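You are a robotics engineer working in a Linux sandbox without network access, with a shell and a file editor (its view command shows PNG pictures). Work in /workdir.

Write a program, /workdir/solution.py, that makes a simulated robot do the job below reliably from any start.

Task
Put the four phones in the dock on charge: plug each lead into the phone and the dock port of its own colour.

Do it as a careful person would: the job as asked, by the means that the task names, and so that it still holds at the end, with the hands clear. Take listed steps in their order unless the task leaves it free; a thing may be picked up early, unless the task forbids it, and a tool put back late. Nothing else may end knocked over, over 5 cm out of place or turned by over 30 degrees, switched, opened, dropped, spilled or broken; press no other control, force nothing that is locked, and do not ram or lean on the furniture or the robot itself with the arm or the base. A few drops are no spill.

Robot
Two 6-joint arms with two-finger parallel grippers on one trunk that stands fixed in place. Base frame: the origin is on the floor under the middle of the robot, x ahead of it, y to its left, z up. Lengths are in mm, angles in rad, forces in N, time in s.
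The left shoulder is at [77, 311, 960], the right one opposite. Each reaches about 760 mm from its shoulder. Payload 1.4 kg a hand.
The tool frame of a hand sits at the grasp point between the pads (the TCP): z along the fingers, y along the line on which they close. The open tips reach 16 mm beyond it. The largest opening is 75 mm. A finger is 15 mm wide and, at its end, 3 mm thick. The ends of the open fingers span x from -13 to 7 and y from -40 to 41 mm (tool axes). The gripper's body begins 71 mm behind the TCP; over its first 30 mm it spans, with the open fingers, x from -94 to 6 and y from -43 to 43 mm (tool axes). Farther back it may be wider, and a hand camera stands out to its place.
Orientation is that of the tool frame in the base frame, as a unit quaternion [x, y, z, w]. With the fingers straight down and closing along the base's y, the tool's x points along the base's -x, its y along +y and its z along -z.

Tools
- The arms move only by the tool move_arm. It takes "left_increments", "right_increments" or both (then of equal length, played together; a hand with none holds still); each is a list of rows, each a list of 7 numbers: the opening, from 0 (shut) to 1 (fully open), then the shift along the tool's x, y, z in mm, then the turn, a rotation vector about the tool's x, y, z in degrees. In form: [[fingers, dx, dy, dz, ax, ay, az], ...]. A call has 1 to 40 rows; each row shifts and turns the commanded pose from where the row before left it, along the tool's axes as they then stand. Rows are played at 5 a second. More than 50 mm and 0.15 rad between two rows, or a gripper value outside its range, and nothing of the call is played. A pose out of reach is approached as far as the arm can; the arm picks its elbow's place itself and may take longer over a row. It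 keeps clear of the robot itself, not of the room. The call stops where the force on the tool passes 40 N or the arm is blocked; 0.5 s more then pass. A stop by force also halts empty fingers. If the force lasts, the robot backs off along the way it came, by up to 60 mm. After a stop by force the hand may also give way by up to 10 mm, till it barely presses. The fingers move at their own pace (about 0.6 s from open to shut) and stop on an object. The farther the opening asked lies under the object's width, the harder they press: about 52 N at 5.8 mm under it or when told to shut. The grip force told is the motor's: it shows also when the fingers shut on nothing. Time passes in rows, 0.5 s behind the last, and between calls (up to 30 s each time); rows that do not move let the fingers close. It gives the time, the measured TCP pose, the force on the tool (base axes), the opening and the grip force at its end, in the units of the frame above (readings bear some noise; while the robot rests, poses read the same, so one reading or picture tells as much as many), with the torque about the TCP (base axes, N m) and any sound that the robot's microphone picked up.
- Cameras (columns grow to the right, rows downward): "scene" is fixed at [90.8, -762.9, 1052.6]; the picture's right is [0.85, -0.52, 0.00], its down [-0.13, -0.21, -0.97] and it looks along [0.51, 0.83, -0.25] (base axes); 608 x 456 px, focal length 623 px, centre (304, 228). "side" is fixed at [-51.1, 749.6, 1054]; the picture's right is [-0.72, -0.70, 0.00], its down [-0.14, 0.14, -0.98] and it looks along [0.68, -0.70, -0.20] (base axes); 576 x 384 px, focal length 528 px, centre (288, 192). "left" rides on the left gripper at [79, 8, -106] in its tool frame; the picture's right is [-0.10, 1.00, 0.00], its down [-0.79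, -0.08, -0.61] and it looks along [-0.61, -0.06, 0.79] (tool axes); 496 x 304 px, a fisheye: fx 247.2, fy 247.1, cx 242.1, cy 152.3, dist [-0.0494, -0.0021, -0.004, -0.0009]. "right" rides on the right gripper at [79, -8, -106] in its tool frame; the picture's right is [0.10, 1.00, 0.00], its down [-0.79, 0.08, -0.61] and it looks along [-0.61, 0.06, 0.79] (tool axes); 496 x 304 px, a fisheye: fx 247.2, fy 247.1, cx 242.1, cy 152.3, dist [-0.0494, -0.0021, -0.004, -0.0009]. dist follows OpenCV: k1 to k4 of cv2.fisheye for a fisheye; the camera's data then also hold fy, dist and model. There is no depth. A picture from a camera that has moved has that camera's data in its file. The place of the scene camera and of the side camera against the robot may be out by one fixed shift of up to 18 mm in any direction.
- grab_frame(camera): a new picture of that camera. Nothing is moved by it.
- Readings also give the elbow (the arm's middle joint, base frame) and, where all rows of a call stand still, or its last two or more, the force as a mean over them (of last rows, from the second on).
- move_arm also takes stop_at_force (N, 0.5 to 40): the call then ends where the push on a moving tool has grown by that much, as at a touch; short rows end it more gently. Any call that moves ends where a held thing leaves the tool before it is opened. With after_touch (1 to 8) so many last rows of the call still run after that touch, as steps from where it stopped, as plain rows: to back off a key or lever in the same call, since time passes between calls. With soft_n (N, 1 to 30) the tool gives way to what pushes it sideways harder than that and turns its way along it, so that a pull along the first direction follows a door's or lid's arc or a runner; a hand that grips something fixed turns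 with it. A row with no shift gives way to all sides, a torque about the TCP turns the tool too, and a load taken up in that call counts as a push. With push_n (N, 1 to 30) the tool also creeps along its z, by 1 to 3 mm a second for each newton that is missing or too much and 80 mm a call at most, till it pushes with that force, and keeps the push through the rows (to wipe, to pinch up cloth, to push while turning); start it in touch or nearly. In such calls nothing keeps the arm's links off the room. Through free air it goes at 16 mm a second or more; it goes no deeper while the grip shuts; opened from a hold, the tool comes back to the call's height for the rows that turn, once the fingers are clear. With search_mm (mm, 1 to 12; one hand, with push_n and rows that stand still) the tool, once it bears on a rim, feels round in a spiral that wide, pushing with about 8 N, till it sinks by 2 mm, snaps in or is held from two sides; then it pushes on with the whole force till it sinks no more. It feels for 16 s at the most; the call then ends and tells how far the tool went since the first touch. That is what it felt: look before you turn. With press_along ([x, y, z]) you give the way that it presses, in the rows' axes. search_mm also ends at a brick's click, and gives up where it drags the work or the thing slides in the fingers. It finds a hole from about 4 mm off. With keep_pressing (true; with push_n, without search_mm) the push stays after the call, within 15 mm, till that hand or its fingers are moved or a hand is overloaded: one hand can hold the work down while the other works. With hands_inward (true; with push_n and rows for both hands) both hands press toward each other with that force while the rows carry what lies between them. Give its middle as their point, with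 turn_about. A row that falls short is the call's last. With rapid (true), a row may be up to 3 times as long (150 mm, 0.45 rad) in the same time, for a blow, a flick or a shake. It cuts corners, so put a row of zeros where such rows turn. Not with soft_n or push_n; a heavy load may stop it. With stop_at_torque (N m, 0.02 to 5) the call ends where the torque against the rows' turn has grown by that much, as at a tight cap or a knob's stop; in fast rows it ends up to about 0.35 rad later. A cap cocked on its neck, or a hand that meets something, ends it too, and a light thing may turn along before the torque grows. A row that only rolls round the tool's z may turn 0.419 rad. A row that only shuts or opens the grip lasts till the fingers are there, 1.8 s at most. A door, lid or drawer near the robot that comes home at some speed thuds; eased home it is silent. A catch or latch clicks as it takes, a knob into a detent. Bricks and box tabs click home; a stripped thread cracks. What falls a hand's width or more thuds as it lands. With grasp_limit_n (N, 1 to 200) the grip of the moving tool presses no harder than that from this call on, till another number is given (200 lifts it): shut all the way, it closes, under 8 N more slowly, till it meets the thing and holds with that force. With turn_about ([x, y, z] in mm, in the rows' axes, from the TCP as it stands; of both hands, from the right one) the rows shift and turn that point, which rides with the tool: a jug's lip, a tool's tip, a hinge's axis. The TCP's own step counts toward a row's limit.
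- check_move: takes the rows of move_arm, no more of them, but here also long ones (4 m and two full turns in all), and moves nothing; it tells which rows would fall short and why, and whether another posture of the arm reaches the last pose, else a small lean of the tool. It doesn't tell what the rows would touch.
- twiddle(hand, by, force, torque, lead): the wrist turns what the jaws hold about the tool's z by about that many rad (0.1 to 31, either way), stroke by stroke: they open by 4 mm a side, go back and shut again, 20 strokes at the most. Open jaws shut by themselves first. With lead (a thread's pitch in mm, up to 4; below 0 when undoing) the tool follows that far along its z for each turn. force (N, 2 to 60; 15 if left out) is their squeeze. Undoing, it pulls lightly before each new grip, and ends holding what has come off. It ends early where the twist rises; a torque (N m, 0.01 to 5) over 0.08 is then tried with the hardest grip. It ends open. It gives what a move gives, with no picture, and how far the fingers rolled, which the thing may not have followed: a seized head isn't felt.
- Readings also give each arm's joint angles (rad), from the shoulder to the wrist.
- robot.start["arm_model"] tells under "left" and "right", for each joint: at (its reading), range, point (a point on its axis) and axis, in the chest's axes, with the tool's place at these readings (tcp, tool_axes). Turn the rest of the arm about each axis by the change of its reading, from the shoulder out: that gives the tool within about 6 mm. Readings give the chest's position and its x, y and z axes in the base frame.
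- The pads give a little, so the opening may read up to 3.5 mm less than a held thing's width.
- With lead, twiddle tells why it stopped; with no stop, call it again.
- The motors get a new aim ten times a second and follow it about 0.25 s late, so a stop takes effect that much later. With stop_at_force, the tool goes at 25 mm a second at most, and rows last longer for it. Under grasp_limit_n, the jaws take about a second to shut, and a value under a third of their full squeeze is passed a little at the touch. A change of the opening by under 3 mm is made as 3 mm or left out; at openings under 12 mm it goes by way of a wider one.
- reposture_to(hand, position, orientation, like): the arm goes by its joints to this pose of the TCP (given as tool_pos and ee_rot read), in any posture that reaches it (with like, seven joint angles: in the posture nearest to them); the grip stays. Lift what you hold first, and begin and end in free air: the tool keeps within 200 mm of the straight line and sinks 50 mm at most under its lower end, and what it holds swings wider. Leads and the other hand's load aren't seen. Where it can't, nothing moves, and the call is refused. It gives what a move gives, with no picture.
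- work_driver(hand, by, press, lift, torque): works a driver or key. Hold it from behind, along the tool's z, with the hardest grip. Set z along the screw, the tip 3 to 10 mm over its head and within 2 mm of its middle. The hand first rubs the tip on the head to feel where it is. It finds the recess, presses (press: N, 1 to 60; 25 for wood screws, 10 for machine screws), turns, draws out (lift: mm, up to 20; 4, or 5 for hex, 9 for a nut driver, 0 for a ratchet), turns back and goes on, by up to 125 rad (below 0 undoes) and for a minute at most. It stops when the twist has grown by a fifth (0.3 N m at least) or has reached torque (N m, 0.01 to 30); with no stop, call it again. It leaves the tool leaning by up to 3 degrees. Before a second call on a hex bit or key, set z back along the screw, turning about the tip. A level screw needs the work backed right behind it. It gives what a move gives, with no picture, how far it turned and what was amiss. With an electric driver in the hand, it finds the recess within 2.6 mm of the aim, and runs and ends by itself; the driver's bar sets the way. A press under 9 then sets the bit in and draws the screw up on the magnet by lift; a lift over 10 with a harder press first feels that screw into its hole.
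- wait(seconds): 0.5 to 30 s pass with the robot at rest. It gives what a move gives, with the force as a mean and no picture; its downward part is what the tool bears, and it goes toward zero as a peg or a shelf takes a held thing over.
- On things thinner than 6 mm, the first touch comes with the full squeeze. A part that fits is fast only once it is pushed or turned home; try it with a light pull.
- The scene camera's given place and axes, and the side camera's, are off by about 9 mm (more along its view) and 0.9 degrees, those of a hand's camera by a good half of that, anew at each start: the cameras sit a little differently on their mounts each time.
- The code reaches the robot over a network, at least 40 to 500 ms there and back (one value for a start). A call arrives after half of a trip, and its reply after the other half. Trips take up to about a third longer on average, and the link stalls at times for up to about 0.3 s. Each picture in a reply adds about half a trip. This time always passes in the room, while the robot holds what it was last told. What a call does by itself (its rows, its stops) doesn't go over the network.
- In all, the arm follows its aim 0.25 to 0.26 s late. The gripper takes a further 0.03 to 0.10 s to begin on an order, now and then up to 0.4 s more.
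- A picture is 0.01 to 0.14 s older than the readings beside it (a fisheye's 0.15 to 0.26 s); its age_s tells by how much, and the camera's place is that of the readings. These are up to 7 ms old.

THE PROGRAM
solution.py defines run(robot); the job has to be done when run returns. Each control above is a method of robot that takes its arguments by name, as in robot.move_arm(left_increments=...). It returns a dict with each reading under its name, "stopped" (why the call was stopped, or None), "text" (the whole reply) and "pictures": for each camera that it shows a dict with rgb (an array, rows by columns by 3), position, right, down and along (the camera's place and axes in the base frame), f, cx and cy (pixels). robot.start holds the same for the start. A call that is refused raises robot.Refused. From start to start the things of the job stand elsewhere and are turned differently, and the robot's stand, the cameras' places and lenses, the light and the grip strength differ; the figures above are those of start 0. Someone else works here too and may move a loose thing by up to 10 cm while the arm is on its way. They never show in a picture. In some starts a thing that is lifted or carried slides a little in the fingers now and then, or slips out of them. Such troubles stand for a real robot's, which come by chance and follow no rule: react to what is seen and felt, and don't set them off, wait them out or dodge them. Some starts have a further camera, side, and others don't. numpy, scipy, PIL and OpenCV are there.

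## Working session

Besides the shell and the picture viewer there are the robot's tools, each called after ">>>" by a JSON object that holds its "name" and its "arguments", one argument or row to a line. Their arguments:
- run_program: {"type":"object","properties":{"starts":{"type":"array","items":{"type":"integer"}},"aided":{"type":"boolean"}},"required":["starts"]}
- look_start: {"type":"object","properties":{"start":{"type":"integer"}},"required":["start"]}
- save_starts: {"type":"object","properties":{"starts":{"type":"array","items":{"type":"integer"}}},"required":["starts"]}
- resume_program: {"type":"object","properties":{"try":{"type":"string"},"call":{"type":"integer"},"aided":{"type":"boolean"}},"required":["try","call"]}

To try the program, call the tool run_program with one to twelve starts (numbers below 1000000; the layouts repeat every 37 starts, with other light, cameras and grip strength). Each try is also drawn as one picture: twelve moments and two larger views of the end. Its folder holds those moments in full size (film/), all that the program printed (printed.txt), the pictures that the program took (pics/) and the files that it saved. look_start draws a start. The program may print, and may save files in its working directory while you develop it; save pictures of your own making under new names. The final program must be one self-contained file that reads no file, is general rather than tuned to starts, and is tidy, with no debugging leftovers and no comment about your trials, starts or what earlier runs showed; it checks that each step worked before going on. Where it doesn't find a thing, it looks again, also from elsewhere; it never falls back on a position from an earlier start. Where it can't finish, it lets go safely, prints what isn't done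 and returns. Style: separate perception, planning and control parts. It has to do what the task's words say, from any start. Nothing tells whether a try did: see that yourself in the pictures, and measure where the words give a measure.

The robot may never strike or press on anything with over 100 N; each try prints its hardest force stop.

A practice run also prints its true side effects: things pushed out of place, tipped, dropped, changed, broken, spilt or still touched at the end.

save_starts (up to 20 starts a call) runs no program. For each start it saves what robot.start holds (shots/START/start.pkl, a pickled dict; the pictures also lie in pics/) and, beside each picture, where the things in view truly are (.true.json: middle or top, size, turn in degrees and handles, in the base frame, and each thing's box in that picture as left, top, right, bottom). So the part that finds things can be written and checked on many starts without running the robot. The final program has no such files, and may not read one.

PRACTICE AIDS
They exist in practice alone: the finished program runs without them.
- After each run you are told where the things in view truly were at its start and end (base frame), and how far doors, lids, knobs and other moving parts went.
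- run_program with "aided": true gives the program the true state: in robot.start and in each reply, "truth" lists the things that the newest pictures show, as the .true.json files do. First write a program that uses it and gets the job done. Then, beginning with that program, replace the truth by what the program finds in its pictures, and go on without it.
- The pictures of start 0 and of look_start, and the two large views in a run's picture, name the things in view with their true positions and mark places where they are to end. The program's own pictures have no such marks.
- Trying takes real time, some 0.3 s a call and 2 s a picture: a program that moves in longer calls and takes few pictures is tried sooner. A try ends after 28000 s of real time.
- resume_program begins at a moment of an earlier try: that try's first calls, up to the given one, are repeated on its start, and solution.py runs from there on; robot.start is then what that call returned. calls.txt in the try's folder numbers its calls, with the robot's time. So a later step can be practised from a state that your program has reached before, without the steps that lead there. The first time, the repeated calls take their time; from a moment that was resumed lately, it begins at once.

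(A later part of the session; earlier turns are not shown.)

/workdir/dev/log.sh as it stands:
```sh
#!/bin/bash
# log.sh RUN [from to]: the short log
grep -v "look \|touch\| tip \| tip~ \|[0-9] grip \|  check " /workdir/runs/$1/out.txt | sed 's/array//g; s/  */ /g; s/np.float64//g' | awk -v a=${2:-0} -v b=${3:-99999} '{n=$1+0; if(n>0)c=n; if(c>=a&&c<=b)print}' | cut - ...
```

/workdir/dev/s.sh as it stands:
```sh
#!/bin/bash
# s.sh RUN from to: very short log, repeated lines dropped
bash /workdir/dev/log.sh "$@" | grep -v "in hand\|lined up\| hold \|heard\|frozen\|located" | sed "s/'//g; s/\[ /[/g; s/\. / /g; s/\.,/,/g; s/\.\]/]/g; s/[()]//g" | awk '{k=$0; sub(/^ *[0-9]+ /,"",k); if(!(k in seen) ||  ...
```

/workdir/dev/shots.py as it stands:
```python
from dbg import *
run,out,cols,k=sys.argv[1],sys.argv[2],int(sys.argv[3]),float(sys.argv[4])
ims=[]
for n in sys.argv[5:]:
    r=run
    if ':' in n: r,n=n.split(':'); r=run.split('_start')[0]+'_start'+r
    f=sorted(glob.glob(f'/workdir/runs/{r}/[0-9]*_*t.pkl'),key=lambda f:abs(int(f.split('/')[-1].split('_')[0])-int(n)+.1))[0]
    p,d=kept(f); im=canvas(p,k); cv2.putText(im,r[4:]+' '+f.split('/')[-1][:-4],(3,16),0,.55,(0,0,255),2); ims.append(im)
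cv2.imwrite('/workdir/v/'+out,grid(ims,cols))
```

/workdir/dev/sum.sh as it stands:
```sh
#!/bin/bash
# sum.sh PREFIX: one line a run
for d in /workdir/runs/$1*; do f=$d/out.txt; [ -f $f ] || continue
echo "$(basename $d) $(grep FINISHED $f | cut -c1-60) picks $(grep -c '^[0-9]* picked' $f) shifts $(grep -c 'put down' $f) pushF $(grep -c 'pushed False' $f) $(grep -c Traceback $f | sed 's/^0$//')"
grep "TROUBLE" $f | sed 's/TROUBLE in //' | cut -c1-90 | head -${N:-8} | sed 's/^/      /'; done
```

>>> {"name": "run_program", "arguments": {
  "starts": [64,65,66,67,68,69,70,71,72,73,94,99],
  "aided": true
}}

```text
start 64: the program ran to its end; ended at 886 s after 578 calls; force stops 0; side effects: none; picture: runs/053_start64/film.png
truly, at the start (base frame, mm): yellow lead middle [280.0, 337.0, 722.0]; wide yellow plug middle [368.0, 342.0, 724.0], turned -100.0 degrees; slim yellow plug middle [360.0, 301.0, 724.0], turned -100.0 degrees; purple lead middle [427.0, 273.0, 722.0]; wide purple plug middle [509.0, 306.0, 724.0], turned -82.0 degrees; slim purple plug middle [515.0, 265.0, 724.0], turned -82.0 degrees; green lead middle [323.0, -223.0, 722.0]; wide green plug middle [411.0, -225.0, 724.0], turned -105.0 degrees; slim green plug middle [400.0, -266.0, 724.0], turned -105.0 degrees; orange lead middle [379.0, -342.0, 722.0]; wide orange plug middle [464.0, -319.0, 724.0], turned -88.0 degrees; slim orange plug middle [466.0, -361.0, 724.0], turned -88.0 degrees; orange phone middle [463.0, -104.0, 771.0], turned -90.0 degrees; green phone middle [463.0, -22.0, 771.0], turned -90.0 degrees; charging dock middle [466.0, 19.0, 748.0], turned -90.0 degrees; purple phone middle [463.0, 60.0, 771.0], turned -90.0 degrees
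truly, at the end (base frame, mm): yellow lead middle [298.0, 159.0, 743.0]; wide yellow plug middle [381.0, 183.0, 742.0], turned -90.0 degrees; slim yellow plug middle [382.0, 142.0, 771.0], turned -90.0 degrees; purple lead middle [297.0, 77.0, 744.0]; wide purple plug middle [382.0, 101.0, 742.0], turned -90.0 degrees; slim purple plug middle [381.0, 61.0, 771.0], turned -91.0 degrees; green lead middle [302.0, -43.0, 746.0]; wide green plug middle [382.0, -64.0, 742.0], turned -90.0 degrees; slim green plug middle [382.0, -23.0, 771.0], turned -90.0 degrees; orange lead middle [302.0, -126.0, 748.0]; wide orange plug middle [382.0, -146.0, 742.0], turned -90.0 degrees; slim orange plug middle [382.0, -105.0, 771.0], turned -90.0 degrees; curing lamp key middle [595.0, 290.0, 784.0], slid to -0.0 (shut 0.0, open 2.0); ultraviolet curing lamp middle [595.0, 330.0, 752.0], turned -90.0 degrees; yellow phone middle [464.0, 141.0, 771.0], turned -90.0 degrees; orange phone middle [464.0, -105.0, 771.0], turned -90.0 degrees
truly, parts that move: curing lamp key slides from 0 (shut) to 2 (open) mm: -0 at the start, -0 to -0 on the way, -0 at the end

start 65: the program ran to its end; ended at 1635 s after 1046 calls; force stops 1, the hardest at 40 N; side effects: none; picture: runs/053_start65/film.png
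truly, at the start (base frame, mm): yellow lead middle [320.0, 437.0, 723.0]; wide yellow plug middle [408.0, 446.0, 724.0], turned -98.0 degrees; slim yellow plug middle [402.0, 404.0, 725.0], turned -98.0 degrees; purple lead middle [413.0, 392.0, 722.0]; wide purple plug middle [500.0, 400.0, 724.0], turned -99.0 degrees; slim purple plug middle [494.0, 359.0, 724.0], turned -99.0 degrees; green lead middle [371.0, -162.0, 722.0]; wide green plug middle [452.0, -128.0, 724.0], turned -81.0 degrees; slim green plug middle [459.0, -169.0, 724.0], turned -81.0 degrees; orange lead middle [392.0, -263.0, 722.0]; wide orange plug middle [474.0, -230.0, 724.0], turned -82.0 degrees; slim orange plug middle [480.0, -271.0, 724.0], turned -82.0 degrees; yellow phone middle [447.0, 231.0, 771.0], turned -89.0 degrees; purple phone middle [448.0, 149.0, 771.0], turned -89.0 degrees; green phone middle [449.0, 67.0, 771.0], turned -89.0 degrees; charging dock middle [452.0, 108.0, 748.0], turned -89.0 degrees
truly, at the end (base frame, mm): yellow lead middle [323.0, 274.0, 741.0]; wide yellow plug middle [409.0, 287.0, 742.0], turned -98.0 degrees; slim yellow plug middle [404.0, 245.0, 771.0], turned -97.0 degrees; purple lead middle [315.0, 197.0, 742.0]; wide purple plug middle [400.0, 206.0, 742.0], turned -97.0 degrees; slim purple plug middle [395.0, 166.0, 771.0], turned -97.0 degrees; green lead middle [303.0, 67.0, 747.0]; wide green plug middle [380.0, 43.0, 742.0], turned -97.0 degrees; slim green plug middle [385.0, 83.0, 771.0], turned -96.0 degrees; orange lead middle [293.0, -14.0, 747.0]; wide orange plug middle [371.0, -39.0, 742.0], turned -97.0 degrees; slim orange plug middle [376.0, 2.0, 771.0], turned -97.0 degrees; curing lamp key middle [595.0, 390.0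, 784.0], slid to -0.0 (shut 0.0, open 2.0); ultraviolet curing lamp middle [595.0, 430.0, 752.0], turned -90.0 degrees; yellow phone middle [486.0, 236.0, 771.0], turned -97.0 degrees; green circuit board middle [575.0, 280.0, 721.0], turned 85.0 degrees
truly, parts that move: curing lamp key slides from 0 (shut) to 2 (open) mm: -0 at the start, -0 to -0 on the way, -0 at the end
Setback: the left arm was held up.
Setback: the plug is not between the fingers.
Setback: the plug would not go in.
Setback: the left arm was held up.
Setback: the plug does not show between the fingers.
Setback: the plug does not show between the fingers.

start 66: the program ran to its end; ended at 1012 s after 761 calls; force stops 0; side effects: none; picture: runs/053_start66/film.png
truly, at the start (base frame, mm): yellow lead middle [379.0, 390.0, 722.0]; wide yellow plug middle [466.0, 406.0, 724.0], turned -94.0 degrees; slim yellow plug middle [463.0, 364.0, 724.0], turned -94.0 degrees; purple lead middle [432.0, 286.0, 722.0]; wide purple plug middle [516.0, 313.0, 724.0], turned -86.0 degrees; slim purple plug middle [519.0, 271.0, 724.0], turned -86.0 degrees; green lead middle [351.0, -195.0, 722.0]; wide green plug middle [436.0, -171.0, 724.0], turned -88.0 degrees; slim green plug middle [438.0, -213.0, 724.0], turned -88.0 degrees; orange lead middle [309.0, -321.0, 722.0]; wide orange plug middle [389.0, -286.0, 724.0], turned -80.0 degrees; slim orange plug middle [397.0, -327.0, 724.0], turned -80.0 degrees; orange phone middle [410.0, -70.0, 771.0], turned -93.0 degrees; green phone middle [414.0, 11.0, 771.0], turned -93.0 degrees; yellow phone middle [422.0, 175.0, 771.0], turned -93.0 degrees; charging dock middle [419.0, 52.0, 748.0], turned -93.0 degrees
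truly, at the end (base frame, mm): yellow lead middle [282.0, 201.0, 742.0]; wide yellow plug middle [366.0, 218.0, 742.0], turned -92.0 degrees; slim yellow plug middle [365.0, 177.0, 771.0], turned -92.0 degrees; purple lead middle [280.0, 118.0, 741.0]; wide purple plug middle [364.0, 136.0, 742.0], turned -92.0 degrees; slim purple plug middle [363.0, 95.0, 771.0], turned -92.0 degrees; green lead middle [279.0, -6.0, 746.0]; wide green plug middle [359.0, -28.0, 742.0], turned -92.0 degrees; slim green plug middle [360.0, 12.0, 771.0], turned -92.0 degrees; orange lead middle [277.0, -88.0, 746.0]; wide orange plug middle [356.0, -110.0, 742.0], turned -92.0 degrees; slim orange plug middle [358.0, -69.0, 771.0], turned -92.0 degrees; curing lamp key middle [595.0, 340.0, 784.0], slid to -0.0 (shut 0.0, open 2.0); yellow phone middle [448.0, 175.0, 771.0], turned -92.0 degrees; ultraviolet curing lamp middle [595.0, 380.0, 752.0], turned -90.0 degrees; microfibre cloth middle [596.0, -277.0, 723.0], its own corners [[665.0, -344.0, 723.0], [661.0, -214.0, 725.0], [531.0, -213.0, 723.0], [535.0, -342.0, 723.0]], 100% lying open
truly, parts that move: curing lamp key slides from 0 (shut) to 2 (open) mm: -0 at the start, -0 to -0 on the way, -0 at the end

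start 67: the program ran to its end; ended at 775 s after 576 calls; force stops 0; side effects: none; picture: runs/053_start67/film.png
truly, at the start (base frame, mm): yellow lead middle [442.0, 446.0, 722.0]; wide yellow plug middle [529.0, 436.0, 724.0], turned -110.0 degrees; slim yellow plug middle [515.0, 396.0, 724.0], turned -110.0 degrees; purple lead middle [403.0, 329.0, 722.0]; wide purple plug middle [489.0, 344.0, 724.0], turned -94.0 degrees; slim purple plug middle [487.0, 302.0, 724.0], turned -94.0 degrees; green lead middle [391.0, -181.0, 722.0]; wide green plug middle [475.0, -153.0, 724.0], turned -86.0 degrees; slim green plug middle [478.0, -195.0, 724.0], turned -86.0 degrees; orange lead middle [341.0, -285.0, 722.0]; wide orange plug middle [427.0, -265.0, 724.0], turned -91.0 degrees; slim orange plug middle [426.0, -307.0, 724.0], turned -91.0 degrees; orange phone middle [483.0, -55.0, 771.0], turned -87.0 degrees; green phone middle [479.0, 27.0, 771.0], turned -87.0 degrees; purple phone middle [475.0, 109.0, 771.0], turned -87.0 degrees; charging dock middle [480.0, 68.0, 748.0], turned -87.0 degrees
truly, at the end (base frame, mm): yellow lead middle [304.0, 204.0, 743.0]; wide yellow plug middle [387.0, 228.0, 742.0], turned -87.0 degrees; slim yellow plug middle [389.0, 187.0, 771.0], turned -87.0 degrees; purple lead middle [308.0, 121.0, 743.0]; wide purple plug middle [391.0, 146.0, 742.0], turned -87.0 degrees; slim purple plug middle [393.0, 106.0, 771.0], turned -87.0 degrees; green lead middle [319.0, -7.0, 746.0]; wide green plug middle [400.0, -18.0, 742.0], turned -87.0 degrees; slim green plug middle [398.0, 22.0, 771.0], turned -87.0 degrees; orange lead middle [323.0, -85.0, 746.0]; wide orange plug middle [404.0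, -100.0, 742.0], turned -87.0 degrees; slim orange plug middle [402.0, -59.0, 771.0], turned -87.0 degrees; yellow phone middle [471.0, 191.0, 771.0], turned -87.0 degrees; curing lamp key middle [645.0, 340.0, 784.0], slid to -0.0 (shut 0.0, open 2.0); ultraviolet curing lamp middle [645.0, 380.0, 752.0], turned -90.0 degrees; orange phone middle [484.0, -55.0, 771.0], turned -87.0 degrees
truly, parts that move: curing lamp key slides from 0 (shut) to 2 (open) mm: -0 at the start, -0 to -0 on the way, -0 at the end

start 68: the program ran to its end; ended at 965 s after 613 calls; force stops 0; side effects: none; picture: runs/053_start68/film.png
truly, at the start (base frame, mm): yellow lead middle [530.0, 440.0, 722.0]; wide yellow plug middle [594.0, 498.0, 724.0], turned -64.0 degrees; slim yellow plug middle [617.0, 463.0, 724.0], turned -61.0 degrees; purple lead middle [510.0, 407.0, 724.0]; wide purple plug middle [599.0, 414.0, 725.0], turned -99.0 degrees; slim purple plug middle [591.0, 373.0, 724.0], turned -99.0 degrees; green lead middle [471.0, -125.0, 722.0]; wide green plug middle [558.0, -111.0, 724.0], turned -95.0 degrees; slim green plug middle [555.0, -153.0, 724.0], turned -95.0 degrees; orange lead middle [503.0, -205.0, 722.0]; wide orange plug middle [591.0, -210.0, 724.0], turned -107.0 degrees; slim orange plug middle [579.0, -250.0, 724.0], turned -107.0 degrees; red phone middle [715.0, -500.0, 724.0], turned 98.0 degrees; teal phone middle [715.0, -390.0, 724.0], turned 86.0 degrees
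truly, at the end (base frame, mm): yellow lead middle [385.0, 258.0, 743.0]; wide yellow plug middle [469.0, 281.0, 742.0], turned -88.0 degrees; slim yellow plug middle [470.0, 240.0, 771.0], turned -88.0 degrees; purple lead middle [388.0, 179.0, 740.0]; wide purple plug middle [471.0, 199.0, 742.0], turned -89.0 degrees; slim purple plug middle [472.0, 158.0, 771.0], turned -88.0 degrees; green lead middle [395.0, 52.0, 746.0]; wide green plug middle [476.0, 35.0, 742.0], turned -89.0 degrees; slim green plug middle [475.0, 75.0, 771.0], turned -88.0 degrees; orange lead middle [397.0, -35.0, 748.0]; wide orange plug middle [478.0, -47.0, 742.0], turned -89.0 degrees; slim orange plug middle [477.0, -7.0, 771.0], turned -87.0 degrees; yellow phone middle [552.0, 243.0, 771.0], turned -88.0 degrees; curing lamp key middle [695.0, 390.0, 784.0], slid to -0.0 (shut 0.0, open 2.0); ultraviolet curing lamp middle [695.0, 430.0, 752.0], turned -90.0 degrees; microfibre cloth middle [696.0, -227.0, 723.0], its own corners [[765.0, -294.0, 723.0], [761.0, -164.0, 725.0], [631.0, -162.0, 723.0], [635.0, -292.0, 723.0]], 100% lying open
truly, parts that move: curing lamp key slides from 0 (shut) to 2 (open) mm: -0 at the start, -0 to -0 on the way, -0 at the end

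start 69: the program ran to its end; ended at 790 s after 624 calls; force stops 0; side effects: none; picture: runs/053_start69/film.png
truly, at the start (base frame, mm): yellow lead middle [511.0, 428.0, 722.0]; wide yellow plug middle [596.0, 408.0, 724.0], turned -117.0 degrees; slim yellow plug middle [578.0, 370.0, 724.0], turned -117.0 degrees; purple lead middle [507.0, 308.0, 722.0]; wide purple plug middle [593.0, 328.0, 724.0], turned -91.0 degrees; slim purple plug middle [593.0, 286.0, 724.0], turned -91.0 degrees; green lead middle [440.0, -205.0, 722.0]; wide green plug middle [526.0, -183.0, 724.0], turned -89.0 degrees; slim green plug middle [526.0, -225.0, 724.0], turned -89.0 degrees; orange lead middle [491.0, -275.0, 722.0]; wide orange plug middle [578.0, -260.0, 724.0], turned -94.0 degrees; slim orange plug middle [575.0, -302.0, 724.0], turned -94.0 degrees; yellow phone middle [505.0, 192.0, 771.0], turned -84.0 degrees
truly, at the end (base frame, mm): yellow lead middle [338.0, 198.0, 742.0]; wide yellow plug middle [420.0, 225.0, 742.0], turned -84.0 degrees; slim yellow plug middle [424.0, 184.0, 771.0], turned -84.0 degrees; purple lead middle [346.0, 115.0, 743.0]; wide purple plug middle [428.0, 143.0, 742.0], turned -84.0 degrees; slim purple plug middle [432.0, 102.0, 771.0], turned -84.0 degrees; green lead middle [363.0, -11.0, 746.0]; wide green plug middle [444.0, -20.0, 742.0], turned -85.0 degrees; slim green plug middle [440.0, 20.0, 771.0], turned -84.0 degrees; orange lead middle [371.0, -96.0, 747.0]; wide orange plug middle [452.0, -102.0, 742.0], turned -85.0 degrees; slim orange plug middle [448.0, -62.0, 771.0], turned -84.0 degrees; yellow phone middle [506.0, 192.0, 771.0], turned -84.0 degrees; orange phone middle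 [530.0, -53.0, 771.0], turned -84.0 degrees; microfibre cloth middle [696.0, -277.0, 723.0], its own corners [[765.0, -344.0, 723.0], [761.0, -214.0, 725.0], [631.0, -213.0, 723.0], [635.0, -342.0, 723.0]], 100% lying open; curing lamp key middle [695.0, 340.0, 784.0], slid to -0.0 (shut 0.0, open 2.0)
truly, parts that move: curing lamp key slides from 0 (shut) to 2 (open) mm: -0 at the start, -0 to -0 on the way, -0 at the end

start 70: the program ran to its end; ended at 888 s after 597 calls; force stops 0; side effects: none; picture: runs/053_start70/film.png
truly, at the start (base frame, mm): yellow lead middle [552.0, 363.0, 722.0]; wide yellow plug middle [640.0, 365.0, 724.0], turned -102.0 degrees; slim yellow plug middle [631.0, 324.0, 724.0], turned -102.0 degrees; purple lead middle [489.0, 247.0, 722.0]; wide purple plug middle [572.0, 276.0, 724.0], turned -85.0 degrees; slim purple plug middle [576.0, 234.0, 724.0], turned -85.0 degrees; green lead middle [633.0, -230.0, 722.0]; wide green plug middle [717.0, -203.0, 724.0], turned -86.0 degrees; slim green plug middle [720.0, -245.0, 724.0], turned -86.0 degrees; orange lead middle [475.0, -300.0, 722.0]; wide orange plug middle [562.0, -312.0, 724.0], turned -112.0 degrees; slim orange plug middle [547.0, -351.0, 724.0], turned -112.0 degrees; orange phone middle [576.0, -115.0, 771.0], turned -88.0 degrees; green phone middle [574.0, -33.0, 771.0], turned -88.0 degrees; charging dock middle [576.0, 8.0, 748.0], turned -88.0 degrees; purple phone middle [571.0, 49.0, 771.0], turned -88.0 degrees
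truly, at the end (base frame, mm): yellow lead middle [403.0, 149.0, 742.0]; wide yellow plug middle [486.0, 170.0, 742.0], turned -88.0 degrees; slim yellow plug middle [487.0, 129.0, 771.0], turned -88.0 degrees; purple lead middle [405.0, 64.0, 742.0]; wide purple plug middle [489.0, 88.0, 742.0], turned -88.0 degrees; slim purple plug middle [489.0, 48.0, 771.0], turned -89.0 degrees; green lead middle [414.0, -65.0, 746.0]; wide green plug middle [494.0, -76.0, 742.0], turned -89.0 degrees; slim green plug middle [493.0, -36.0, 771.0], turned -88.0 degrees; orange lead middle [416.0, -143.0, 746.0]; wide orange plug middle [496.0, -158.0, 742.0], turned -89.0 degrees; slim orange plug middle [496.0, -117.0, 771.0], turned -88.0 degrees; yellow phone middle [569.0, 132.0, 771.0], turned -88.0 degrees; orange phone middle [578.0, -115.0, 771.0], turned -88.0 degrees; curing lamp key middle [745.0, 290.0, 784.0], slid to -0.0 (shut 0.0, open 2.0); ultraviolet curing lamp middle [745.0, 330.0, 752.0], turned -90.0 degrees
truly, parts that move: curing lamp key slides from 0 (shut) to 2 (open) mm: -0 at the start, -0 to -0 on the way, -0 at the end

start 71: the program ran to its end; ended at 749 s after 587 calls; force stops 0; side effects: none; picture: runs/053_start71/film.png
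truly, at the start (base frame, mm): yellow lead middle [542.0, 348.0, 722.0]; wide yellow plug middle [617.0, 395.0, 724.0], turned -72.0 degrees; slim yellow plug middle [630.0, 356.0, 724.0], turned -71.0 degrees; purple lead middle [468.0, 264.0, 722.0]; wide purple plug middle [554.0, 282.0, 724.0], turned -91.0 degrees; slim purple plug middle [553.0, 240.0, 724.0], turned -91.0 degrees; green lead middle [542.0, -240.0, 722.0]; wide green plug middle [629.0, -228.0, 724.0], turned -96.0 degrees; slim green plug middle [625.0, -269.0, 724.0], turned -96.0 degrees; orange lead middle [503.0, -335.0, 722.0]; wide orange plug middle [589.0, -355.0, 724.0], turned -117.0 degrees; slim orange plug middle [571.0, -392.0, 724.0], turned -117.0 degrees
truly, at the end (base frame, mm): yellow lead middle [445.0, 174.0, 742.0]; wide yellow plug middle [531.0, 181.0, 742.0], turned -99.0 degrees; slim yellow plug middle [525.0, 140.0, 771.0], turned -99.0 degrees; purple lead middle [432.0, 91.0, 743.0]; wide purple plug middle [519.0, 100.0, 742.0], turned -99.0 degrees; slim purple plug middle [512.0, 61.0, 771.0], turned -99.0 degrees; green lead middle [418.0, -37.0, 746.0]; wide green plug middle [494.0, -63.0, 742.0], turned -99.0 degrees; slim green plug middle [501.0, -22.0, 771.0], turned -98.0 degrees; orange lead middle [405.0, -121.0, 746.0]; wide orange plug middle [482.0, -144.0, 742.0], turned -99.0 degrees; slim orange plug middle [488.0, -104.0, 771.0], turned -99.0 degrees; curing lamp key middle [745.0, 290.0, 784.0], slid to -0.0 (shut 0.0, open 2.0); ultraviolet curing lamp middle [745.0, 330.0, 752.0], turned -90.0 degrees; yellow phone middle [606.0, 128.0, 771.0], turned -99.0 degrees; green circuit board middle [725.0, 180.0, 721.0], turned 85.0 degrees
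truly, parts that move: curing lamp key slides from 0 (shut) to 2 (open) mm: -0 at the start, -0 to -0 on the way, -0 at the end

start 72: the program ran to its end; ended at 900 s after 590 calls; force stops 0; side effects: none; picture: runs/053_start72/film.png
truly, at the start (base frame, mm): yellow lead middle [400.0, 428.0, 722.0]; wide yellow plug middle [469.0, 483.0, 724.0], turned -65.0 degrees; slim yellow plug middle [486.0, 445.0, 724.0], turned -65.0 degrees; purple lead middle [383.0, 358.0, 722.0]; wide purple plug middle [468.0, 379.0, 724.0], turned -89.0 degrees; slim purple plug middle [469.0, 337.0, 724.0], turned -89.0 degrees; green lead middle [413.0, -140.0, 722.0]; wide green plug middle [496.0, -109.0, 724.0], turned -83.0 degrees; slim green plug middle [501.0, -150.0, 724.0], turned -83.0 degrees; orange lead middle [359.0, -198.0, 722.0]; wide orange plug middle [447.0, -196.0, 724.0], turned -103.0 degrees; slim orange plug middle [438.0, -237.0, 724.0], turned -103.0 degrees; yellow phone middle [463.0, 229.0, 771.0], turned -93.0 degrees; purple phone middle [459.0, 147.0, 771.0], turned -93.0 degrees; orange phone middle [450.0, -16.0, 771.0], turned -93.0 degrees; green phone middle [455.0, 65.0, 771.0], turned -93.0 degrees
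truly, at the end (base frame, mm): yellow lead middle [300.0, 260.0, 742.0]; wide yellow plug middle [384.0, 275.0, 742.0], turned -94.0 degrees; slim yellow plug middle [382.0, 233.0, 771.0], turned -93.0 degrees; purple lead middle [295.0, 175.0, 743.0]; wide purple plug middle [380.0, 193.0, 742.0], turned -93.0 degrees; slim purple plug middle [378.0, 153.0, 771.0], turned -93.0 degrees; green lead middle [293.0, 49.0, 744.0]; wide green plug middle [371.0, 29.0, 742.0], turned -94.0 degrees; slim green plug middle [373.0, 69.0, 771.0], turned -93.0 degrees; orange lead middle [287.0, -33.0, 746.0]; wide orange plug middle [366.0, -53.0, 742.0], turned -93.0 degrees; slim orange plug middle [369.0, -12.0, 771.0], turned -93.0 degrees; yellow phone middle [464.0, 229.0, 771.0], turned -93.0 degrees; curing lamp key middle [645.0, 390.0, 784.0], slid to -0.0 (shut 0.0, open 2.0); ultraviolet curing lamp middle [645.0, 430.0, 752.0], turned -90.0 degrees; purple phone middle [460.0, 148.0, 771.0], turned -93.0 degrees
truly, parts that move: curing lamp key slides from 0 (shut) to 2 (open) mm: -0 at the start, -0 to -0 on the way, -0 at the end

start 73: the program ran to its end; ended at 900 s after 726 calls; force stops 0; side effects: none; picture: runs/053_start73/film.png
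truly, at the start (base frame, mm): yellow lead middle [399.0, 353.0, 722.0]; wide yellow plug middle [464.0, 413.0, 724.0], turned -61.0 degrees; slim yellow plug middle [484.0, 376.0, 724.0], turned -61.0 degrees; purple lead middle [478.0, 300.0, 722.0]; wide purple plug middle [560.0, 332.0, 724.0], turned -83.0 degrees; slim purple plug middle [566.0, 290.0, 724.0], turned -83.0 degrees; green lead middle [534.0, -157.0, 722.0]; wide green plug middle [622.0, -150.0, 724.0], turned -99.0 degrees; slim green plug middle [616.0, -191.0, 724.0], turned -99.0 degrees; orange lead middle [469.0, -165.0, 723.0]; wide orange plug middle [556.0, -153.0, 725.0], turned -95.0 degrees; slim orange plug middle [552.0, -195.0, 724.0], turned -95.0 degrees; ultraviolet curing lamp plug middle [640.0, 608.0, 805.0], turned 0.0 degrees; ultraviolet curing lamp cord middle [636.0, 534.0, 732.0]; ultraviolet curing lamp middle [645.0, 380.0, 752.0], turned -90.0 degrees; yellow phone middle [467.0, 198.0, 771.0], turned -89.0 degrees
truly, at the end (base frame, mm): yellow lead middle [301.0, 217.0, 742.0]; wide yellow plug middle [384.0, 238.0, 742.0], turned -89.0 degrees; slim yellow plug middle [385.0, 197.0, 771.0], turned -89.0 degrees; purple lead middle [302.0, 135.0, 743.0]; wide purple plug middle [386.0, 156.0, 742.0], turned -89.0 degrees; slim purple plug middle [386.0, 115.0, 771.0], turned -89.0 degrees; green lead middle [315.0, -11.0, 744.0]; wide green plug middle [389.0, -8.0, 742.0], turned -89.0 degrees; slim green plug middle [388.0, 31.0, 771.0], turned -88.0 degrees; orange lead middle [308.0, -61.0, 740.0]; wide orange plug middle [390.0, -90.0, 742.0], turned 91.0 degrees; slim orange plug middle [388.0, -50.0, 770.0], turned 91.0 degrees; yellow phone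 middle [467.0, 198.0, 771.0], turned -89.0 degrees; curing lamp key middle [645.0, 340.0, 784.0], slid to -0.0 (shut 0.0, open 2.0); ultraviolet curing lamp middle [645.0, 380.0, 752.0], turned -90.0 degrees; orange phone middle [471.0, -49.0, 771.0], turned -89.0 degrees
truly, parts that move: curing lamp key slides from 0 (shut) to 2 (open) mm: -0 at the start, -0 to -0 on the way, -0 at the end; new phone battery pull tab turns from -9 (shut) to 180 (open) degrees: -9 at the start, -9 to -9 on the way, -9 at the end

start 94: the program ran to its end; ended at 792 s after 593 calls; force stops 0; side effects: none; picture: runs/053_start94/film.png
truly, at the start (base frame, mm): yellow lead middle [476.0, 276.0, 722.0]; wide yellow plug middle [533.0, 343.0, 724.0], turned -54.0 degrees; slim yellow plug middle [558.0, 309.0, 724.0], turned -54.0 degrees; purple lead middle [563.0, 304.0, 723.0]; wide purple plug middle [652.0, 322.0, 724.0], turned -101.0 degrees; slim purple plug middle [644.0, 280.0, 724.0], turned -101.0 degrees; green lead middle [421.0, -237.0, 722.0]; wide green plug middle [505.0, -211.0, 724.0], turned -86.0 degrees; slim green plug middle [508.0, -252.0, 724.0], turned -86.0 degrees; orange lead middle [674.0, -229.0, 722.0]; wide orange plug middle [755.0, -193.0, 724.0], turned -80.0 degrees; slim orange plug middle [763.0, -235.0, 724.0], turned -80.0 degrees
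truly, at the end (base frame, mm): yellow lead middle [399.0, 146.0, 742.0]; wide yellow plug middle [483.0, 169.0, 742.0], turned -89.0 degrees; slim yellow plug middle [483.0, 129.0, 771.0], turned -89.0 degrees; purple lead middle [401.0, 64.0, 740.0]; wide purple plug middle [484.0, 87.0, 742.0], turned -90.0 degrees; slim purple plug middle [484.0, 47.0, 771.0], turned -89.0 degrees; green lead middle [408.0, -59.0, 745.0]; wide green plug middle [488.0, -77.0, 742.0], turned -89.0 degrees; slim green plug middle [487.0, -37.0, 771.0], turned -88.0 degrees; orange lead middle [409.0, -147.0, 747.0]; wide orange plug middle [490.0, -159.0, 742.0], turned -89.0 degrees; slim orange plug middle [489.0, -119.0, 771.0], turned -89.0 degrees; orange phone middle [571.0, -117.0, 771.0], turned -89.0 degrees; yellow phone middle [565.0, 130.0, 771.0], turned -89.0 degrees; curing lamp key middle [745.0, 290.0, 784.0], slid to -0.0 (shut 0.0, open 2.0); ultraviolet curing lamp middle [745.0, 330.0, 752.0], turned -90.0 degrees
truly, parts that move: curing lamp key slides from 0 (shut) to 2 (open) mm: -0 at the start, -0 to -0 on the way, -0 at the end; new phone battery pull tab turns from -9 (shut) to 180 (open) degrees: -9 at the start, -9 to -9 on the way, -9 at the end

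start 99: the program ran to its end; ended at 817 s after 558 calls; force stops 0; side effects: none; picture: runs/053_start99/film.png
truly, at the start (base frame, mm): yellow lead middle [485.0, 538.0, 722.0]; wide yellow plug middle [573.0, 536.0, 724.0], turned -105.0 degrees; slim yellow plug middle [562.0, 495.0, 724.0], turned -105.0 degrees; purple lead middle [513.0, 440.0, 722.0]; wide purple plug middle [601.0, 448.0, 724.0], turned -98.0 degrees; slim purple plug middle [595.0, 407.0, 724.0], turned -98.0 degrees; green lead middle [481.0, -90.0, 722.0]; wide green plug middle [568.0, -72.0, 724.0], turned -92.0 degrees; slim green plug middle [567.0, -114.0, 724.0], turned -92.0 degrees; orange lead middle [420.0, -141.0, 722.0]; wide orange plug middle [506.0, -159.0, 724.0], turned -115.0 degrees; slim orange plug middle [489.0, -197.0, 724.0], turned -115.0 degrees; purple phone middle [601.0, 204.0, 771.0], turned -89.0 degrees; yellow phone middle [599.0, 286.0, 771.0], turned -89.0 degrees; green phone middle [603.0, 122.0, 771.0], turned -89.0 degrees; charging dock middle [605.0, 163.0, 748.0], turned -89.0 degrees
truly, at the end (base frame, mm): yellow lead middle [435.0, 303.0, 743.0]; wide yellow plug middle [518.0, 326.0, 742.0], turned -89.0 degrees; slim yellow plug middle [519.0, 285.0, 771.0], turned -89.0 degrees; purple lead middle [437.0, 224.0, 742.0]; wide purple plug middle [520.0, 244.0, 742.0], turned -89.0 degrees; slim purple plug middle [521.0, 203.0, 771.0], turned -89.0 degrees; green lead middle [443.0, 99.0, 746.0]; wide green plug middle [523.0, 79.0, 742.0], turned -89.0 degrees; slim green plug middle [522.0, 122.0, 771.0], turned -89.0 degrees; orange lead middle [405.0, -183.0, 722.0]; wide orange plug middle [491.0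, -162.0, 724.0], turned -86.0 degrees; slim orange plug middle [490.0, -200.0, 724.0], turned -91.0 degrees; yellow phone middle [601.0, 286.0, 771.0], turned -89.0 degrees; curing lamp key middle [745.0, 440.0, 784.0], slid to -0.0 (shut 0.0, open 2.0); ultraviolet curing lamp middle [745.0, 480.0, 752.0], turned -90.0 degrees; teal phone middle [765.0, -340.0, 724.0], turned 86.0 degrees
truly, parts that move: curing lamp key slides from 0 (shut) to 2 (open) mm: -0 at the start, -0 to -0 on the way, -0 at the end
Not done: the wide plug of the orange lead is not in its port.
Not done: the slim plug of the orange lead is not in its port.
```

```bash
cd /workdir; bash dev/sum.sh 053; grep -n "== connect" runs/053_start99/out.txt; bash dev/s.sh 053_start99 330 560 | cut -c1-170 | head -70
```

```text
053_start64 FINISHED 8 calls 578 clock 885.7 picks 8 shifts 0 pushF 0 
053_start65 FINISHED 8 calls 1046 clock 1635.0 picks 13 shifts 4 pushF 2 
      229 pick_up the plug is not between the fingers
      324 insert the plug would not go in
      428 close_on the left arm was held up
      485 examine_plug the plug does not show between the fingers
      566 examine_plug the plug does not show between the fingers
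      660 sight_dock the dock is not where it was
053_start66 FINISHED 8 calls 761 clock 1011.7 picks 11 shifts 3 pushF 0 
      253 sight_dock the dock is not where it was
      559 sight_dock the dock is not where it was
053_start67 FINISHED 8 calls 576 clock 774.5 picks 9 shifts 1 pushF 0 
053_start68 FINISHED 8 calls 613 clock 964.9 picks 9 shifts 1 pushF 0 
053_start69 FINISHED 8 calls 624 clock 789.9 picks 9 shifts 1 pushF 0 
053_start70 FINISHED 8 calls 597 clock 888.2 picks 8 shifts 1 pushF 0 
053_start71 FINISHED 8 calls 587 clock 748.5 picks 8 shifts 0 pushF 0 
053_start72 FINISHED 8 calls 590 clock 899.9 picks 9 shifts 1 pushF 0 
053_start73 FINISHED 8 calls 726 clock 899.6 picks 9 shifts 2 pushF 1 
053_start94 FINISHED 8 calls 593 clock 791.5 picks 8 shifts 1 pushF 0 
053_start99 FINISHED 6 calls 558 clock 816.7 picks 6 shifts 0 pushF 0 
6:== connect 1 t 34
46:== connect 0 t 167
87:== connect 2 t 310
127:== connect 3 t 445
144:== connect 3 t 497
161:== connect 3 t 550
 334 pushed True [2.9 3.3 2.5] [-13, -83, 22], 1, 91
346 seated wide green 0.6 1.0, 1.0 {wide: [-13, -83, 22], 0, 91, slim: [-46, -243, 4], -49, 90}
 349 plugs green [slim, [-39, -252, 4, -50], 0.87, 281]
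 354 plugs green [slim, [-39, -254, 4, -52], 0.71, 344]
 357 plugs green [slim, [-37, -254, 3, -49], 0.76, 173]
367 picked slim w 11.8 [1.4 -0.9 -0.3] 0.79, 0.79
 368 carry [[-36, -254, 42], [-21, -41, 42], [-21, -41, 33]]
 395 pushed True [-5.2 1.8 4.1] [-13, -40, 51], 0, 89
407 seated slim green -0.2 0.95, 0.95 {wide: [-13, -83, 22], 0, 90, slim: [-14, -40, 51], 0, 90}
== connect 3 t 445
 412 plugs orange []
441 seated slim yellow -1.0 0.95, 0.95 {wide: [-14, 165, 22], 0, 91, slim: [-14, 124, 51], 0, 91}
444 seated wide yellow -1.2 0.92, 0.92 {wide: [-14, 165, 22], 0, 91, slim: [-14, 124, 51], 0, 91}
447 seated slim purple 0.1 1.0, 1.0 {wide: [-14, 83, 22], 0, 90, slim: [-13, 41, 51], 0, 91}
450 seated wide purple 0.2 1.0, 1.0 {wide: [-14, 83, 22], 0, 90, slim: [-13, 41, 51], 0, 91}
453 seated slim green -0.4 0.95, 1.0 {wide: [-13, -83, 22], 0, 90, slim: [-14, -40, 51], 0, 90}
458 seated wide green 0.6 1.0, 1.0 {wide: [-13, -83, 22], 0, 90, slim: [-14, -40, 51], 0, 90}
== connect 3 t 497
490 seated slim yellow -0.6 0.95, 0.95 {wide: [-14, 165, 22], 0, 91, slim: [-14, 124, 51], 0, 91}
493 seated wide yellow -0.5 1.0, 1.0 {wide: [-14, 165, 22], 0, 91, slim: [-14, 124, 51], 0, 91}
496 seated slim purple -0.0 1.0, 1.0 {wide: [-14, 83, 22], 0, 90, slim: [-13, 41, 51], 0, 91}
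499 seated wide purple 0.1 1.0, 1.0 {wide: [-14, 83, 22], 0, 90, slim: [-13, 41, 51], 0, 91}
502 seated slim green -0.4 1.0, 1.0 {wide: [-13, -83, 22], 0, 90, slim: [-14, -40, 51], 0, 90}
507 seated wide green 0.1 1.0, 1.0 {wide: [-13, -83, 22], 0, 90, slim: [-14, -40, 51], 0, 90}
== connect 3 t 550
539 seated slim yellow -0.9 1.0, 1.0 {wide: [-14, 165, 22], 0, 91, slim: [-14, 124, 51], 0, 91}
542 seated wide yellow -0.4 1.0, 1.0 {wide: [-14, 165, 22], 0, 91, slim: [-14, 124, 51], 0, 91}
545 seated slim purple -0.1 1.0, 1.0 {wide: [-14, 83, 22], 0, 90, slim: [-13, 41, 51], 0, 91}
548 seated wide purple 0.3 1.0, 1.0 {wide: [-14, 83, 22], 0, 90, slim: [-13, 41, 51], 0, 91}
556 seated wide green 0.3 1.0, 1.0 {wide: [-13, -83, 22], 0, 90, slim: [-14, -40, 51], 0, 90}
FINISHED 6 calls 558 clock 816.7
time 602.365700006485
```

```bash
cd /workdir; grep -n "== connect" runs/053_start73/out.txt; bash dev/log.sh 053_start73 330 730 | grep -v "frozen\|in hand\|lined" | cut -c1-190 | head -90
```

```text
6:== connect 1 t 33
48:== connect 0 t 161
86:== connect 2 t 289
137:== connect 3 t 484
 343 heard: snap
 344 pushed True [-2.7 -2.4 3.5] (([-13., -82., 22.]), 0, 90)
356 seated wide green 0.4 (1.0, 1.0) {'wide': (([-13., -82., 22.]), 0, 90), 'slim': (([ 47., -254., 4.]), -28, 90)}
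 359 plugs green [('slim', ([ 57., -261., 4., -30.]), 0.67, 331)]
 359 plan grip slim fussy None
 360 plan shift slim fussy None
 363 plan pull slim fussy [ -10. -225. 0. -20. -18. 0.] 16.0 [ -74. -247. 0. -20. -18. 0.]
373 pinched 0.0
384 put down [ -73.5 -246.6 0. -20.3 -18. 0. ]
 389 plugs green [('slim', ([ -5., -266., 4., -48.]), 0.58, 312)]
 389 plan grip slim fussy None
 390 plan shift slim fussy None
 393 plan pull slim fussy None
 396 plugs green []
411 picked slim w 11.7 [-1.5 -0.9 -0.2] (0.61, 0.64)
 412 carry [([ -7., -263., 42.]), ([-21., -41., 42.]), ([-21., -41., 33.])]
420 hold [ 69.6 165. 51.4 0.1 -9.7 0.3] [-0.6 -0.5 21.9]
 447 heard: snap
 448 pushed True [-2.9 -3.1 4.1] (([-14., -42., 51.]), 0, 91)
460 seated slim green -1.7 (0.56, 0.59) {'wide': (([-13., -82., 22.]), 0, 90), 'slim': (([-14., -42., 51.]), 0, 90)}
== connect 3 t 484
 463 plugs orange [('slim', ([ -31., -163., 4., -105.]), 0.87, 296), ('wide', ([ -8., -181., 4., -73.]), 0.59, 290)]
 463 plan grip slim fussy None
 464 plan shift slim fussy None
 464 plan pull slim fussy None
 464 plan grip slim None
 521 plan shift slim [ -30. -159. 4. 81. -17. -18.] 22.0 [ -53. -170. 4. 130. -17. -18.]
 523 plugs orange []
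530 picked slim w 12.0 [ 1.5 -1. -0.2] (0.88, 0.88)
537 put down [ -53.2 -169.7 4.1 130.4 -17.2 -17.8]
 542 plugs orange [('wide', ([ -10., -171., 3., -32.]), 0.83, 297)]
 545 plugs orange []
 548 plugs orange []
 551 plugs orange [('wide', ([ -11., -171., 4., -34.]), 0.79, 275), ('slim', ([ -47., -176., 4., -57.]), 0.84, 271)]
 554 plugs orange [('slim', ([ -43., -180., 2., -58.]), 0.59, 163), ('wide', ([ -10., -173., 4., -33.]), 0.86, 180)]
573 picked wide w 14.7 [ 1.6 -1.1 0.4] (0.89, 0.94)
 574 carry [([ -9., -173., 72.]), ([ -23., -205., 72.]), ([ -23., -205., 22.])]
582 hold [65.3 3.8 48. -0.1 -9.4 0.9] [ 0.5 -0.5 25.5]
 608 pushed False [0. 0.3 0.2] (([ -24., -166., 23.]), 179, 90)
 624 heard: snap
 625 pushed True [-1.7 -1.2 2.7] (([ -14., -164., 22.]), -180, 90)
637 seated wide orange -0.2 (1.0, 1.0) {'wide': (([ -14., -164., 22.]), -180, 90), 'slim': (([ -83., -225., 6.]), 104, 90)}
 640 plugs orange [('slim', ([ -82., -239., 3., -81.]), 0.69, 272)]
 643 plugs orange [('slim', ([ -81., -241., 5., -79.]), 0.6, 176)]
651 picked slim w 12.9 [-0.7 -1. 0.1] (0.64, 0.67)
 652 carry [([ -82., -239., 42.]), ([ -21., -123., 42.]), ([ -21., -123., 33.])]
661 hold [67.5 83.7 49. 0.1 -9.4 0.6] [ 0.1 -0.7 25.9]
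 683 heard: snap
 684 pushed True [ 1. 1.1 -0.3] (([ -15., -123., 51.]), -180, 92)
696 seated slim orange 0.9 (1.0, 1.0) {'wide': (([ -14., -164., 22.]), -180, 90), 'slim': (([ -15., -123., 50.]), -180, 93)}
701 seated slim yellow -0.2 (0.78, 0.78) {'wide': (([-14., 165., 22.]), 0, 91), 'slim': (([-14., 124., 51.]), 0, 91)}
704 seated wide yellow 0.1 (0.95, 0.95) {'wide': (([-14., 165., 22.]), 0, 91), 'slim': (([-14., 124., 51.]), 0, 91)}
707 seated slim purple -0.1 (1.0, 1.0) {'wide': (([-14., 83., 22.]), 0, 91), 'slim': (([-14., 42., 51.]), 0, 91)}
710 seated wide purple 0.0 (1.0, 1.0) {'wide': (([-14., 83., 22.]), 0, 91), 'slim': (([-14., 42., 51.]), 0, 91)}
715 seated slim green -0.0 (0.94, 1.0) {'wide': (([-13., -82., 22.]), 0, 90), 'slim': (([-14., -43., 51.]), 1, 91)}
718 seated wide green -0.7 (0.9, 0.9) {'wide': (([-13., -82., 22.]), 0, 90), 'slim': (([-14., -43., 51.]), 1, 91)}
721 seated slim orange 0.9 (0.94, 1.0) {'wide': (([ -14., -164., 22.]), -180, 90), 'slim': (([ -15., -123., 50.]), -180, 93)}
724 seated wide orange -0.8 (1.0, 1.0) {'wide': (([ -14., -164., 22.]), -180, 90), 'slim': (([ -15., -123., 50.]), -180, 93)}
FINISHED 8 calls 726 clock 899.6
time 740.1946470737457
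```

```bash
cd /workdir; sed -n 126,145p runs/053_start99/out.txt | sed 's/array//g; s/  */ /g' | cut -c1-220; ls runs/053_start99 | grep -n "^4[0-4]" | tr '\n' ' '; cd dev; python3 shots.py 053_start99 a.png 3 1 412 415 418 421 424 427
```

```text
407 seated slim green -0.2 (0.95, 0.95) {'wide': (([-13., -83., 22.]), 0, 90), 'slim': (([-14., -40., 51.]), 0, 90)}
== connect 3 t 445
frozen job407 at call 407
 412 plugs orange []
 415 plugs orange []
 418 plugs orange []
 421 plugs orange []
 424 plugs orange []
 427 plugs orange []
 430 plugs orange []
 433 plugs orange []
 436 plugs orange []
441 seated slim yellow -1.0 (0.95, 0.95) {'wide': (([-14., 165., 22.]), 0, 91), 'slim': (([-14., 124., 51.]), 0, 91)}
444 seated wide yellow -1.2 (0.92, 0.92) {'wide': (([-14., 165., 22.]), 0, 91), 'slim': (([-14., 124., 51.]), 0, 91)}
447 seated slim purple 0.1 (1.0, 1.0) {'wide': (([-14., 83., 22.]), 0, 90), 'slim': (([-13., 41., 51.]), 0, 91)}
450 seated wide purple 0.2 (1.0, 1.0) {'wide': (([-14., 83., 22.]), 0, 90), 'slim': (([-13., 41., 51.]), 0, 91)}
453 seated slim green -0.4 (0.95, 1.0) {'wide': (([-13., -83., 22.]), 0, 90), 'slim': (([-14., -40., 51.]), 0, 90)}
458 seated wide green 0.6 (1.0, 1.0) {'wide': (([-13., -83., 22.]), 0, 90), 'slim': (([-14., -40., 51.]), 0, 90)}
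== connect 3 t 497
frozen job458 at call 458
86:407_left.pkl 87:412_right.pkl 88:415_right.pkl 89:418_right.pkl 90:421_right.pkl 91:424_right.pkl 92:427_right.pkl 93:430_right.pkl 94:433_right.pkl 95:436_right.pkl 96:441_left.pkl 97:444_left.pkl 98:447_left.pkl 
```

View /workdir/v/a.png

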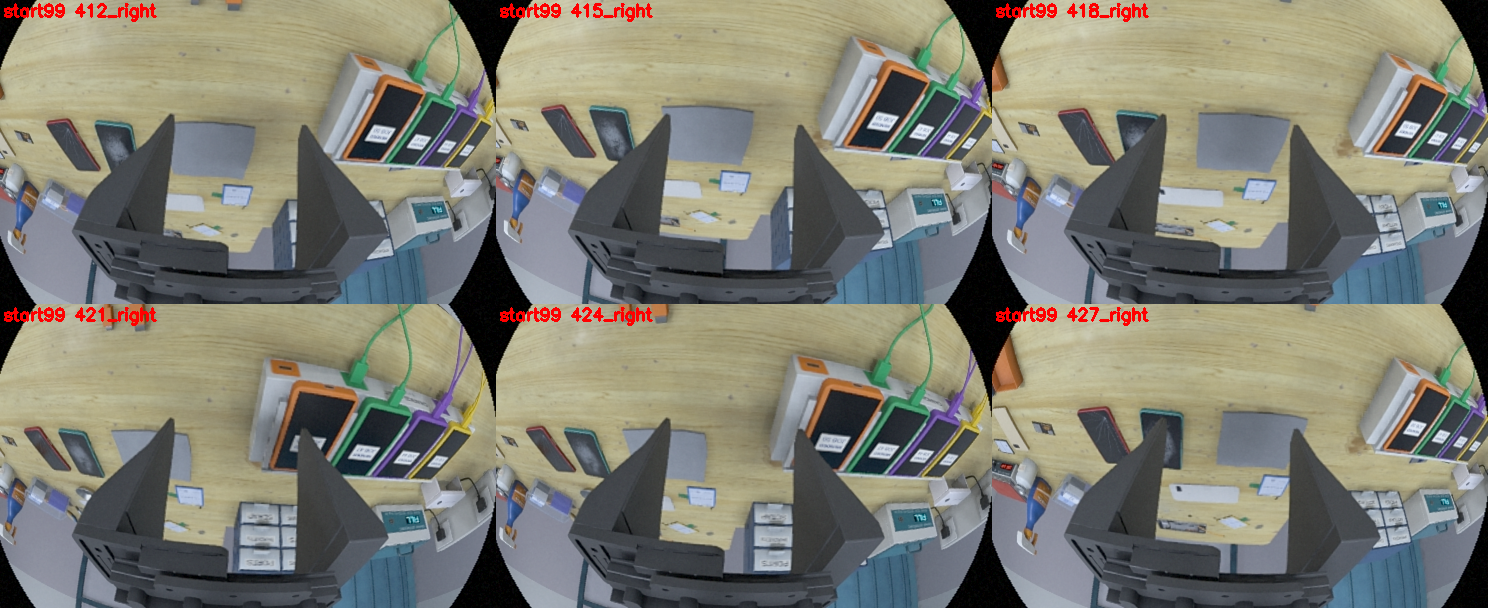

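```bash
cd /workdir; bash dev/s.sh 053_start65 0 700 | cut -c1-170 | head -120
```

```text
50 room 0
== connect 1 t 45
50 takers llllrrrr
 53 plugs purple [wide, [138, 290, 4, -8], 0.91, 315, slim, [132, 248, 4, -9], 0.9, 313]
 56 plugs purple [slim, [132, 247, 3, -9], 0.79, 168, wide, [140, 289, 3, -10], 0.81, 173]
65 picked slim w 11.7 [1.2 -1 0.1] 0.79, 0.79
 67 carry [[132, 248, 22], [132, 250, 22], [-36, 250, 22], [-36, 41, 22], [-21, 41, 22], [-21, 41, 33]]
 96 pushed True [-2 0 5.9] [-13, 41, 51], 0, 90
108 seated slim purple -0.1 1.0, 1.0 {wide: [13, 263, 4], 54, 90, slim: [-13, 41, 51], 0, 90}
 111 plugs purple [wide, [19, 275, 5, 55], 0.96, 320]
 114 plugs purple [wide, [20, 275, 5, 54], 0.96, 168]
123 picked wide w 14.7 [0.9 -1.1 0.3] 0.97, 0.97
 125 carry [[21, 274, 22], [21, 274, 22], [-38, 250, 22], [-38, 123, 22], [-23, 123, 22], [-23, 123, 22]]
 !! 126 None ["left hand out of reach, approached as far as the arm can: row 32 row 32: the arm would meet the robots body; short by 6.0 mm and 0.017 rad"]
137 put down [-63.1 153.2 0 55 -30.3 -0.1]
-- recover
 150 plugs purple [wide, [-47, 171, 4, 42], 0.92, 273]
 153 plugs purple [wide, [-44, 173, 4, 41], 0.67, 171]
161 picked wide w 14.7 [-1.7 -1 -0 ] 0.91, 0.91
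 162 carry [[-46, 170, 22], [-23, 123, 22], [-23, 123, 22]]
 194 pushed True [-1.4 0.6 -0.5] [-14, 83, 22], 0, 91
206 seated wide purple 0.5 1.0, 1.0 {wide: [-14, 83, 22], 0, 91, slim: [-13, 41, 51], 0, 90}
== connect 0 t 217
 209 plugs yellow [wide, [28, 309, 4, 49], 0.79, 272]
 212 plugs yellow []
 218 plugs yellow [wide, [26, 309, 4, 51], 0.86, 301, slim, [-48, 40, 4, -81], 0.58, 309]
 218 plan grip slim fussy None
 222 plan shift slim fussy [-49 52 2 -87 -30 10] 22.0 [-54 -25 2 -60 -30 10]
 224 plugs yellow [slim, [-48, 41, 4, -91], 0.53, 160]
229 TROUBLE in pick_up the plug is not between the fingers
241 seated slim purple None 0.05, 0.41 {wide: [-14, 83, 22], 0, 91, slim: [-20, 41, 4], 29, 90}
244 seated slim purple None 0.06, 0.17 {wide: [-14, 83, 22], 0, 91, slim: [-20, 41, 4], 29, 90}
247 seated slim purple None 0.17, 0.39 {wide: [-14, 83, 22], 0, 91, slim: [-20, 41, 4], 29, 90}
250 seated wide purple 0.2 1.0, 1.0 {wide: [-14, 83, 22], 0, 91, slim: [-20, 41, 4], 29, 90}
253 seated wide purple 0.5 0.68, 0.68 {wide: [-14, 83, 22], 0, 91, slim: [-20, 41, 4], 29, 90}
 256 plugs yellow [wide, [28, 309, 4, 48], 0.78, 269]
 265 plugs yellow [wide, [27, 310, 4, 51], 0.82, 303, slim, [-48, 40, 4, -84], 0.68, 309]
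 268 plugs yellow [slim, [-48, 39, 4, -82], 0.54, 171]
285 picked slim w 12.0 [0.5 -1 0.1] 0.39, 0.6
 286 carry [[-55, 45, 42], [-21, 123, 42], [-21, 123, 33]]
324 TROUBLE in insert the plug would not go in
334 put down [-61.2 197.1 0 55 -18.1 0.1]
 351 plugs yellow []
 360 plugs yellow [wide, [-23, 245, 4, 29], 0.85, 272, slim, [-44, 218, 3, 53], 0.76, 267]
 363 plugs yellow [slim, [-43, 221, 2, 55], 0.43, 169, wide, [-22, 246, 3, 26], 0.75, 197]
371 picked slim w 11.7 [0.5 -1 0.1] 0.88, 0.88
 372 carry [[-43, 218, 22], [-21, 123, 22], [-21, 123, 33]]
 402 pushed True [-1 -0.6 1.6] [-14, 124, 51], 0, 91
414 seated slim yellow 1.2 1.0, 1.0 {wide: [-34, 238, 4], 32, 90, slim: [-14, 124, 51], 0, 91}
 417 plugs yellow [wide, [-24, 244, 4, 34], 0.83, 275]
 420 plugs yellow [wide, [-21, 246, 3, 32], 0.86, 173]
 !! 428 stopped in row 1 left hand: the force on the tool passed its limit at 40 N the readings are from after the stop; the commanded pose is now the measured one []
428 TROUBLE in close_on the left arm was held up
 442 plugs yellow [wide, [-29, 237, 4, 33], 0.87, 270]
 445 plugs yellow [wide, [-25, 240, 3, 31], 0.87, 174]
452 picked wide w 14.7 [-0.5 -1.1 0.4] 0.89, 0.89
 453 carry [[-28, 239, 22], [-23, 205, 22], [-23, 205, 22]]
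 483 pushed False [-1.3 0.3 6.1] [-18, 163, 28], 3, 74
485 TROUBLE in examine_plug the plug does not show between the fingers
499 put down [-62.3 236.4 0 55.2 -30.4 -0.3]
 516 plugs yellow [wide, [-54, 254, 4, 55], 0.78, 271]
 519 plugs yellow [wide, [-51, 256, 2, 51], 0.83, 176]
528 picked wide w 14.7 [0.5 -1 -0.1] 0.83, 0.83
 529 carry [[-49, 253, 22], [-23, 205, 22], [-23, 205, 22]]
 564 pushed False [-3.9 1.3 12.7] [-17, 164, 28], 3, 72
566 TROUBLE in examine_plug the plug does not show between the fingers
579 put down [-62.9 235.6 0 55 -29.9 -0 ]
 596 plugs yellow [wide, [-58, 254, 3, 56], 0.75, 272]
 599 plugs yellow [wide, [-55, 255, 3, 52], 0.84, 174]
608 picked wide w 14.7 [1.1 -1.1 0.3] 1.0, 1.0
 609 carry [[-52, 252, 22], [-23, 205, 22], [-23, 205, 22]]
 647 pushed True [-4.9 1.3 15 ] [-17, 162, 24], 5, 83
660 TROUBLE in sight_dock the dock is not where it was
664 seated wide yellow 2.6 0.15, 0.75 {wide: [-17, 162, 23], 5, 88, slim: [-18, 122, 51], 1, 91}
667 seated wide yellow 2.1 0.55, 0.9 {wide: [-17, 162, 23], 5, 88, slim: [-18, 122, 51], 1, 91}
 689 pushed True [-1.7 1.4 6.5] [-16, 164, 23], -1, 88
```

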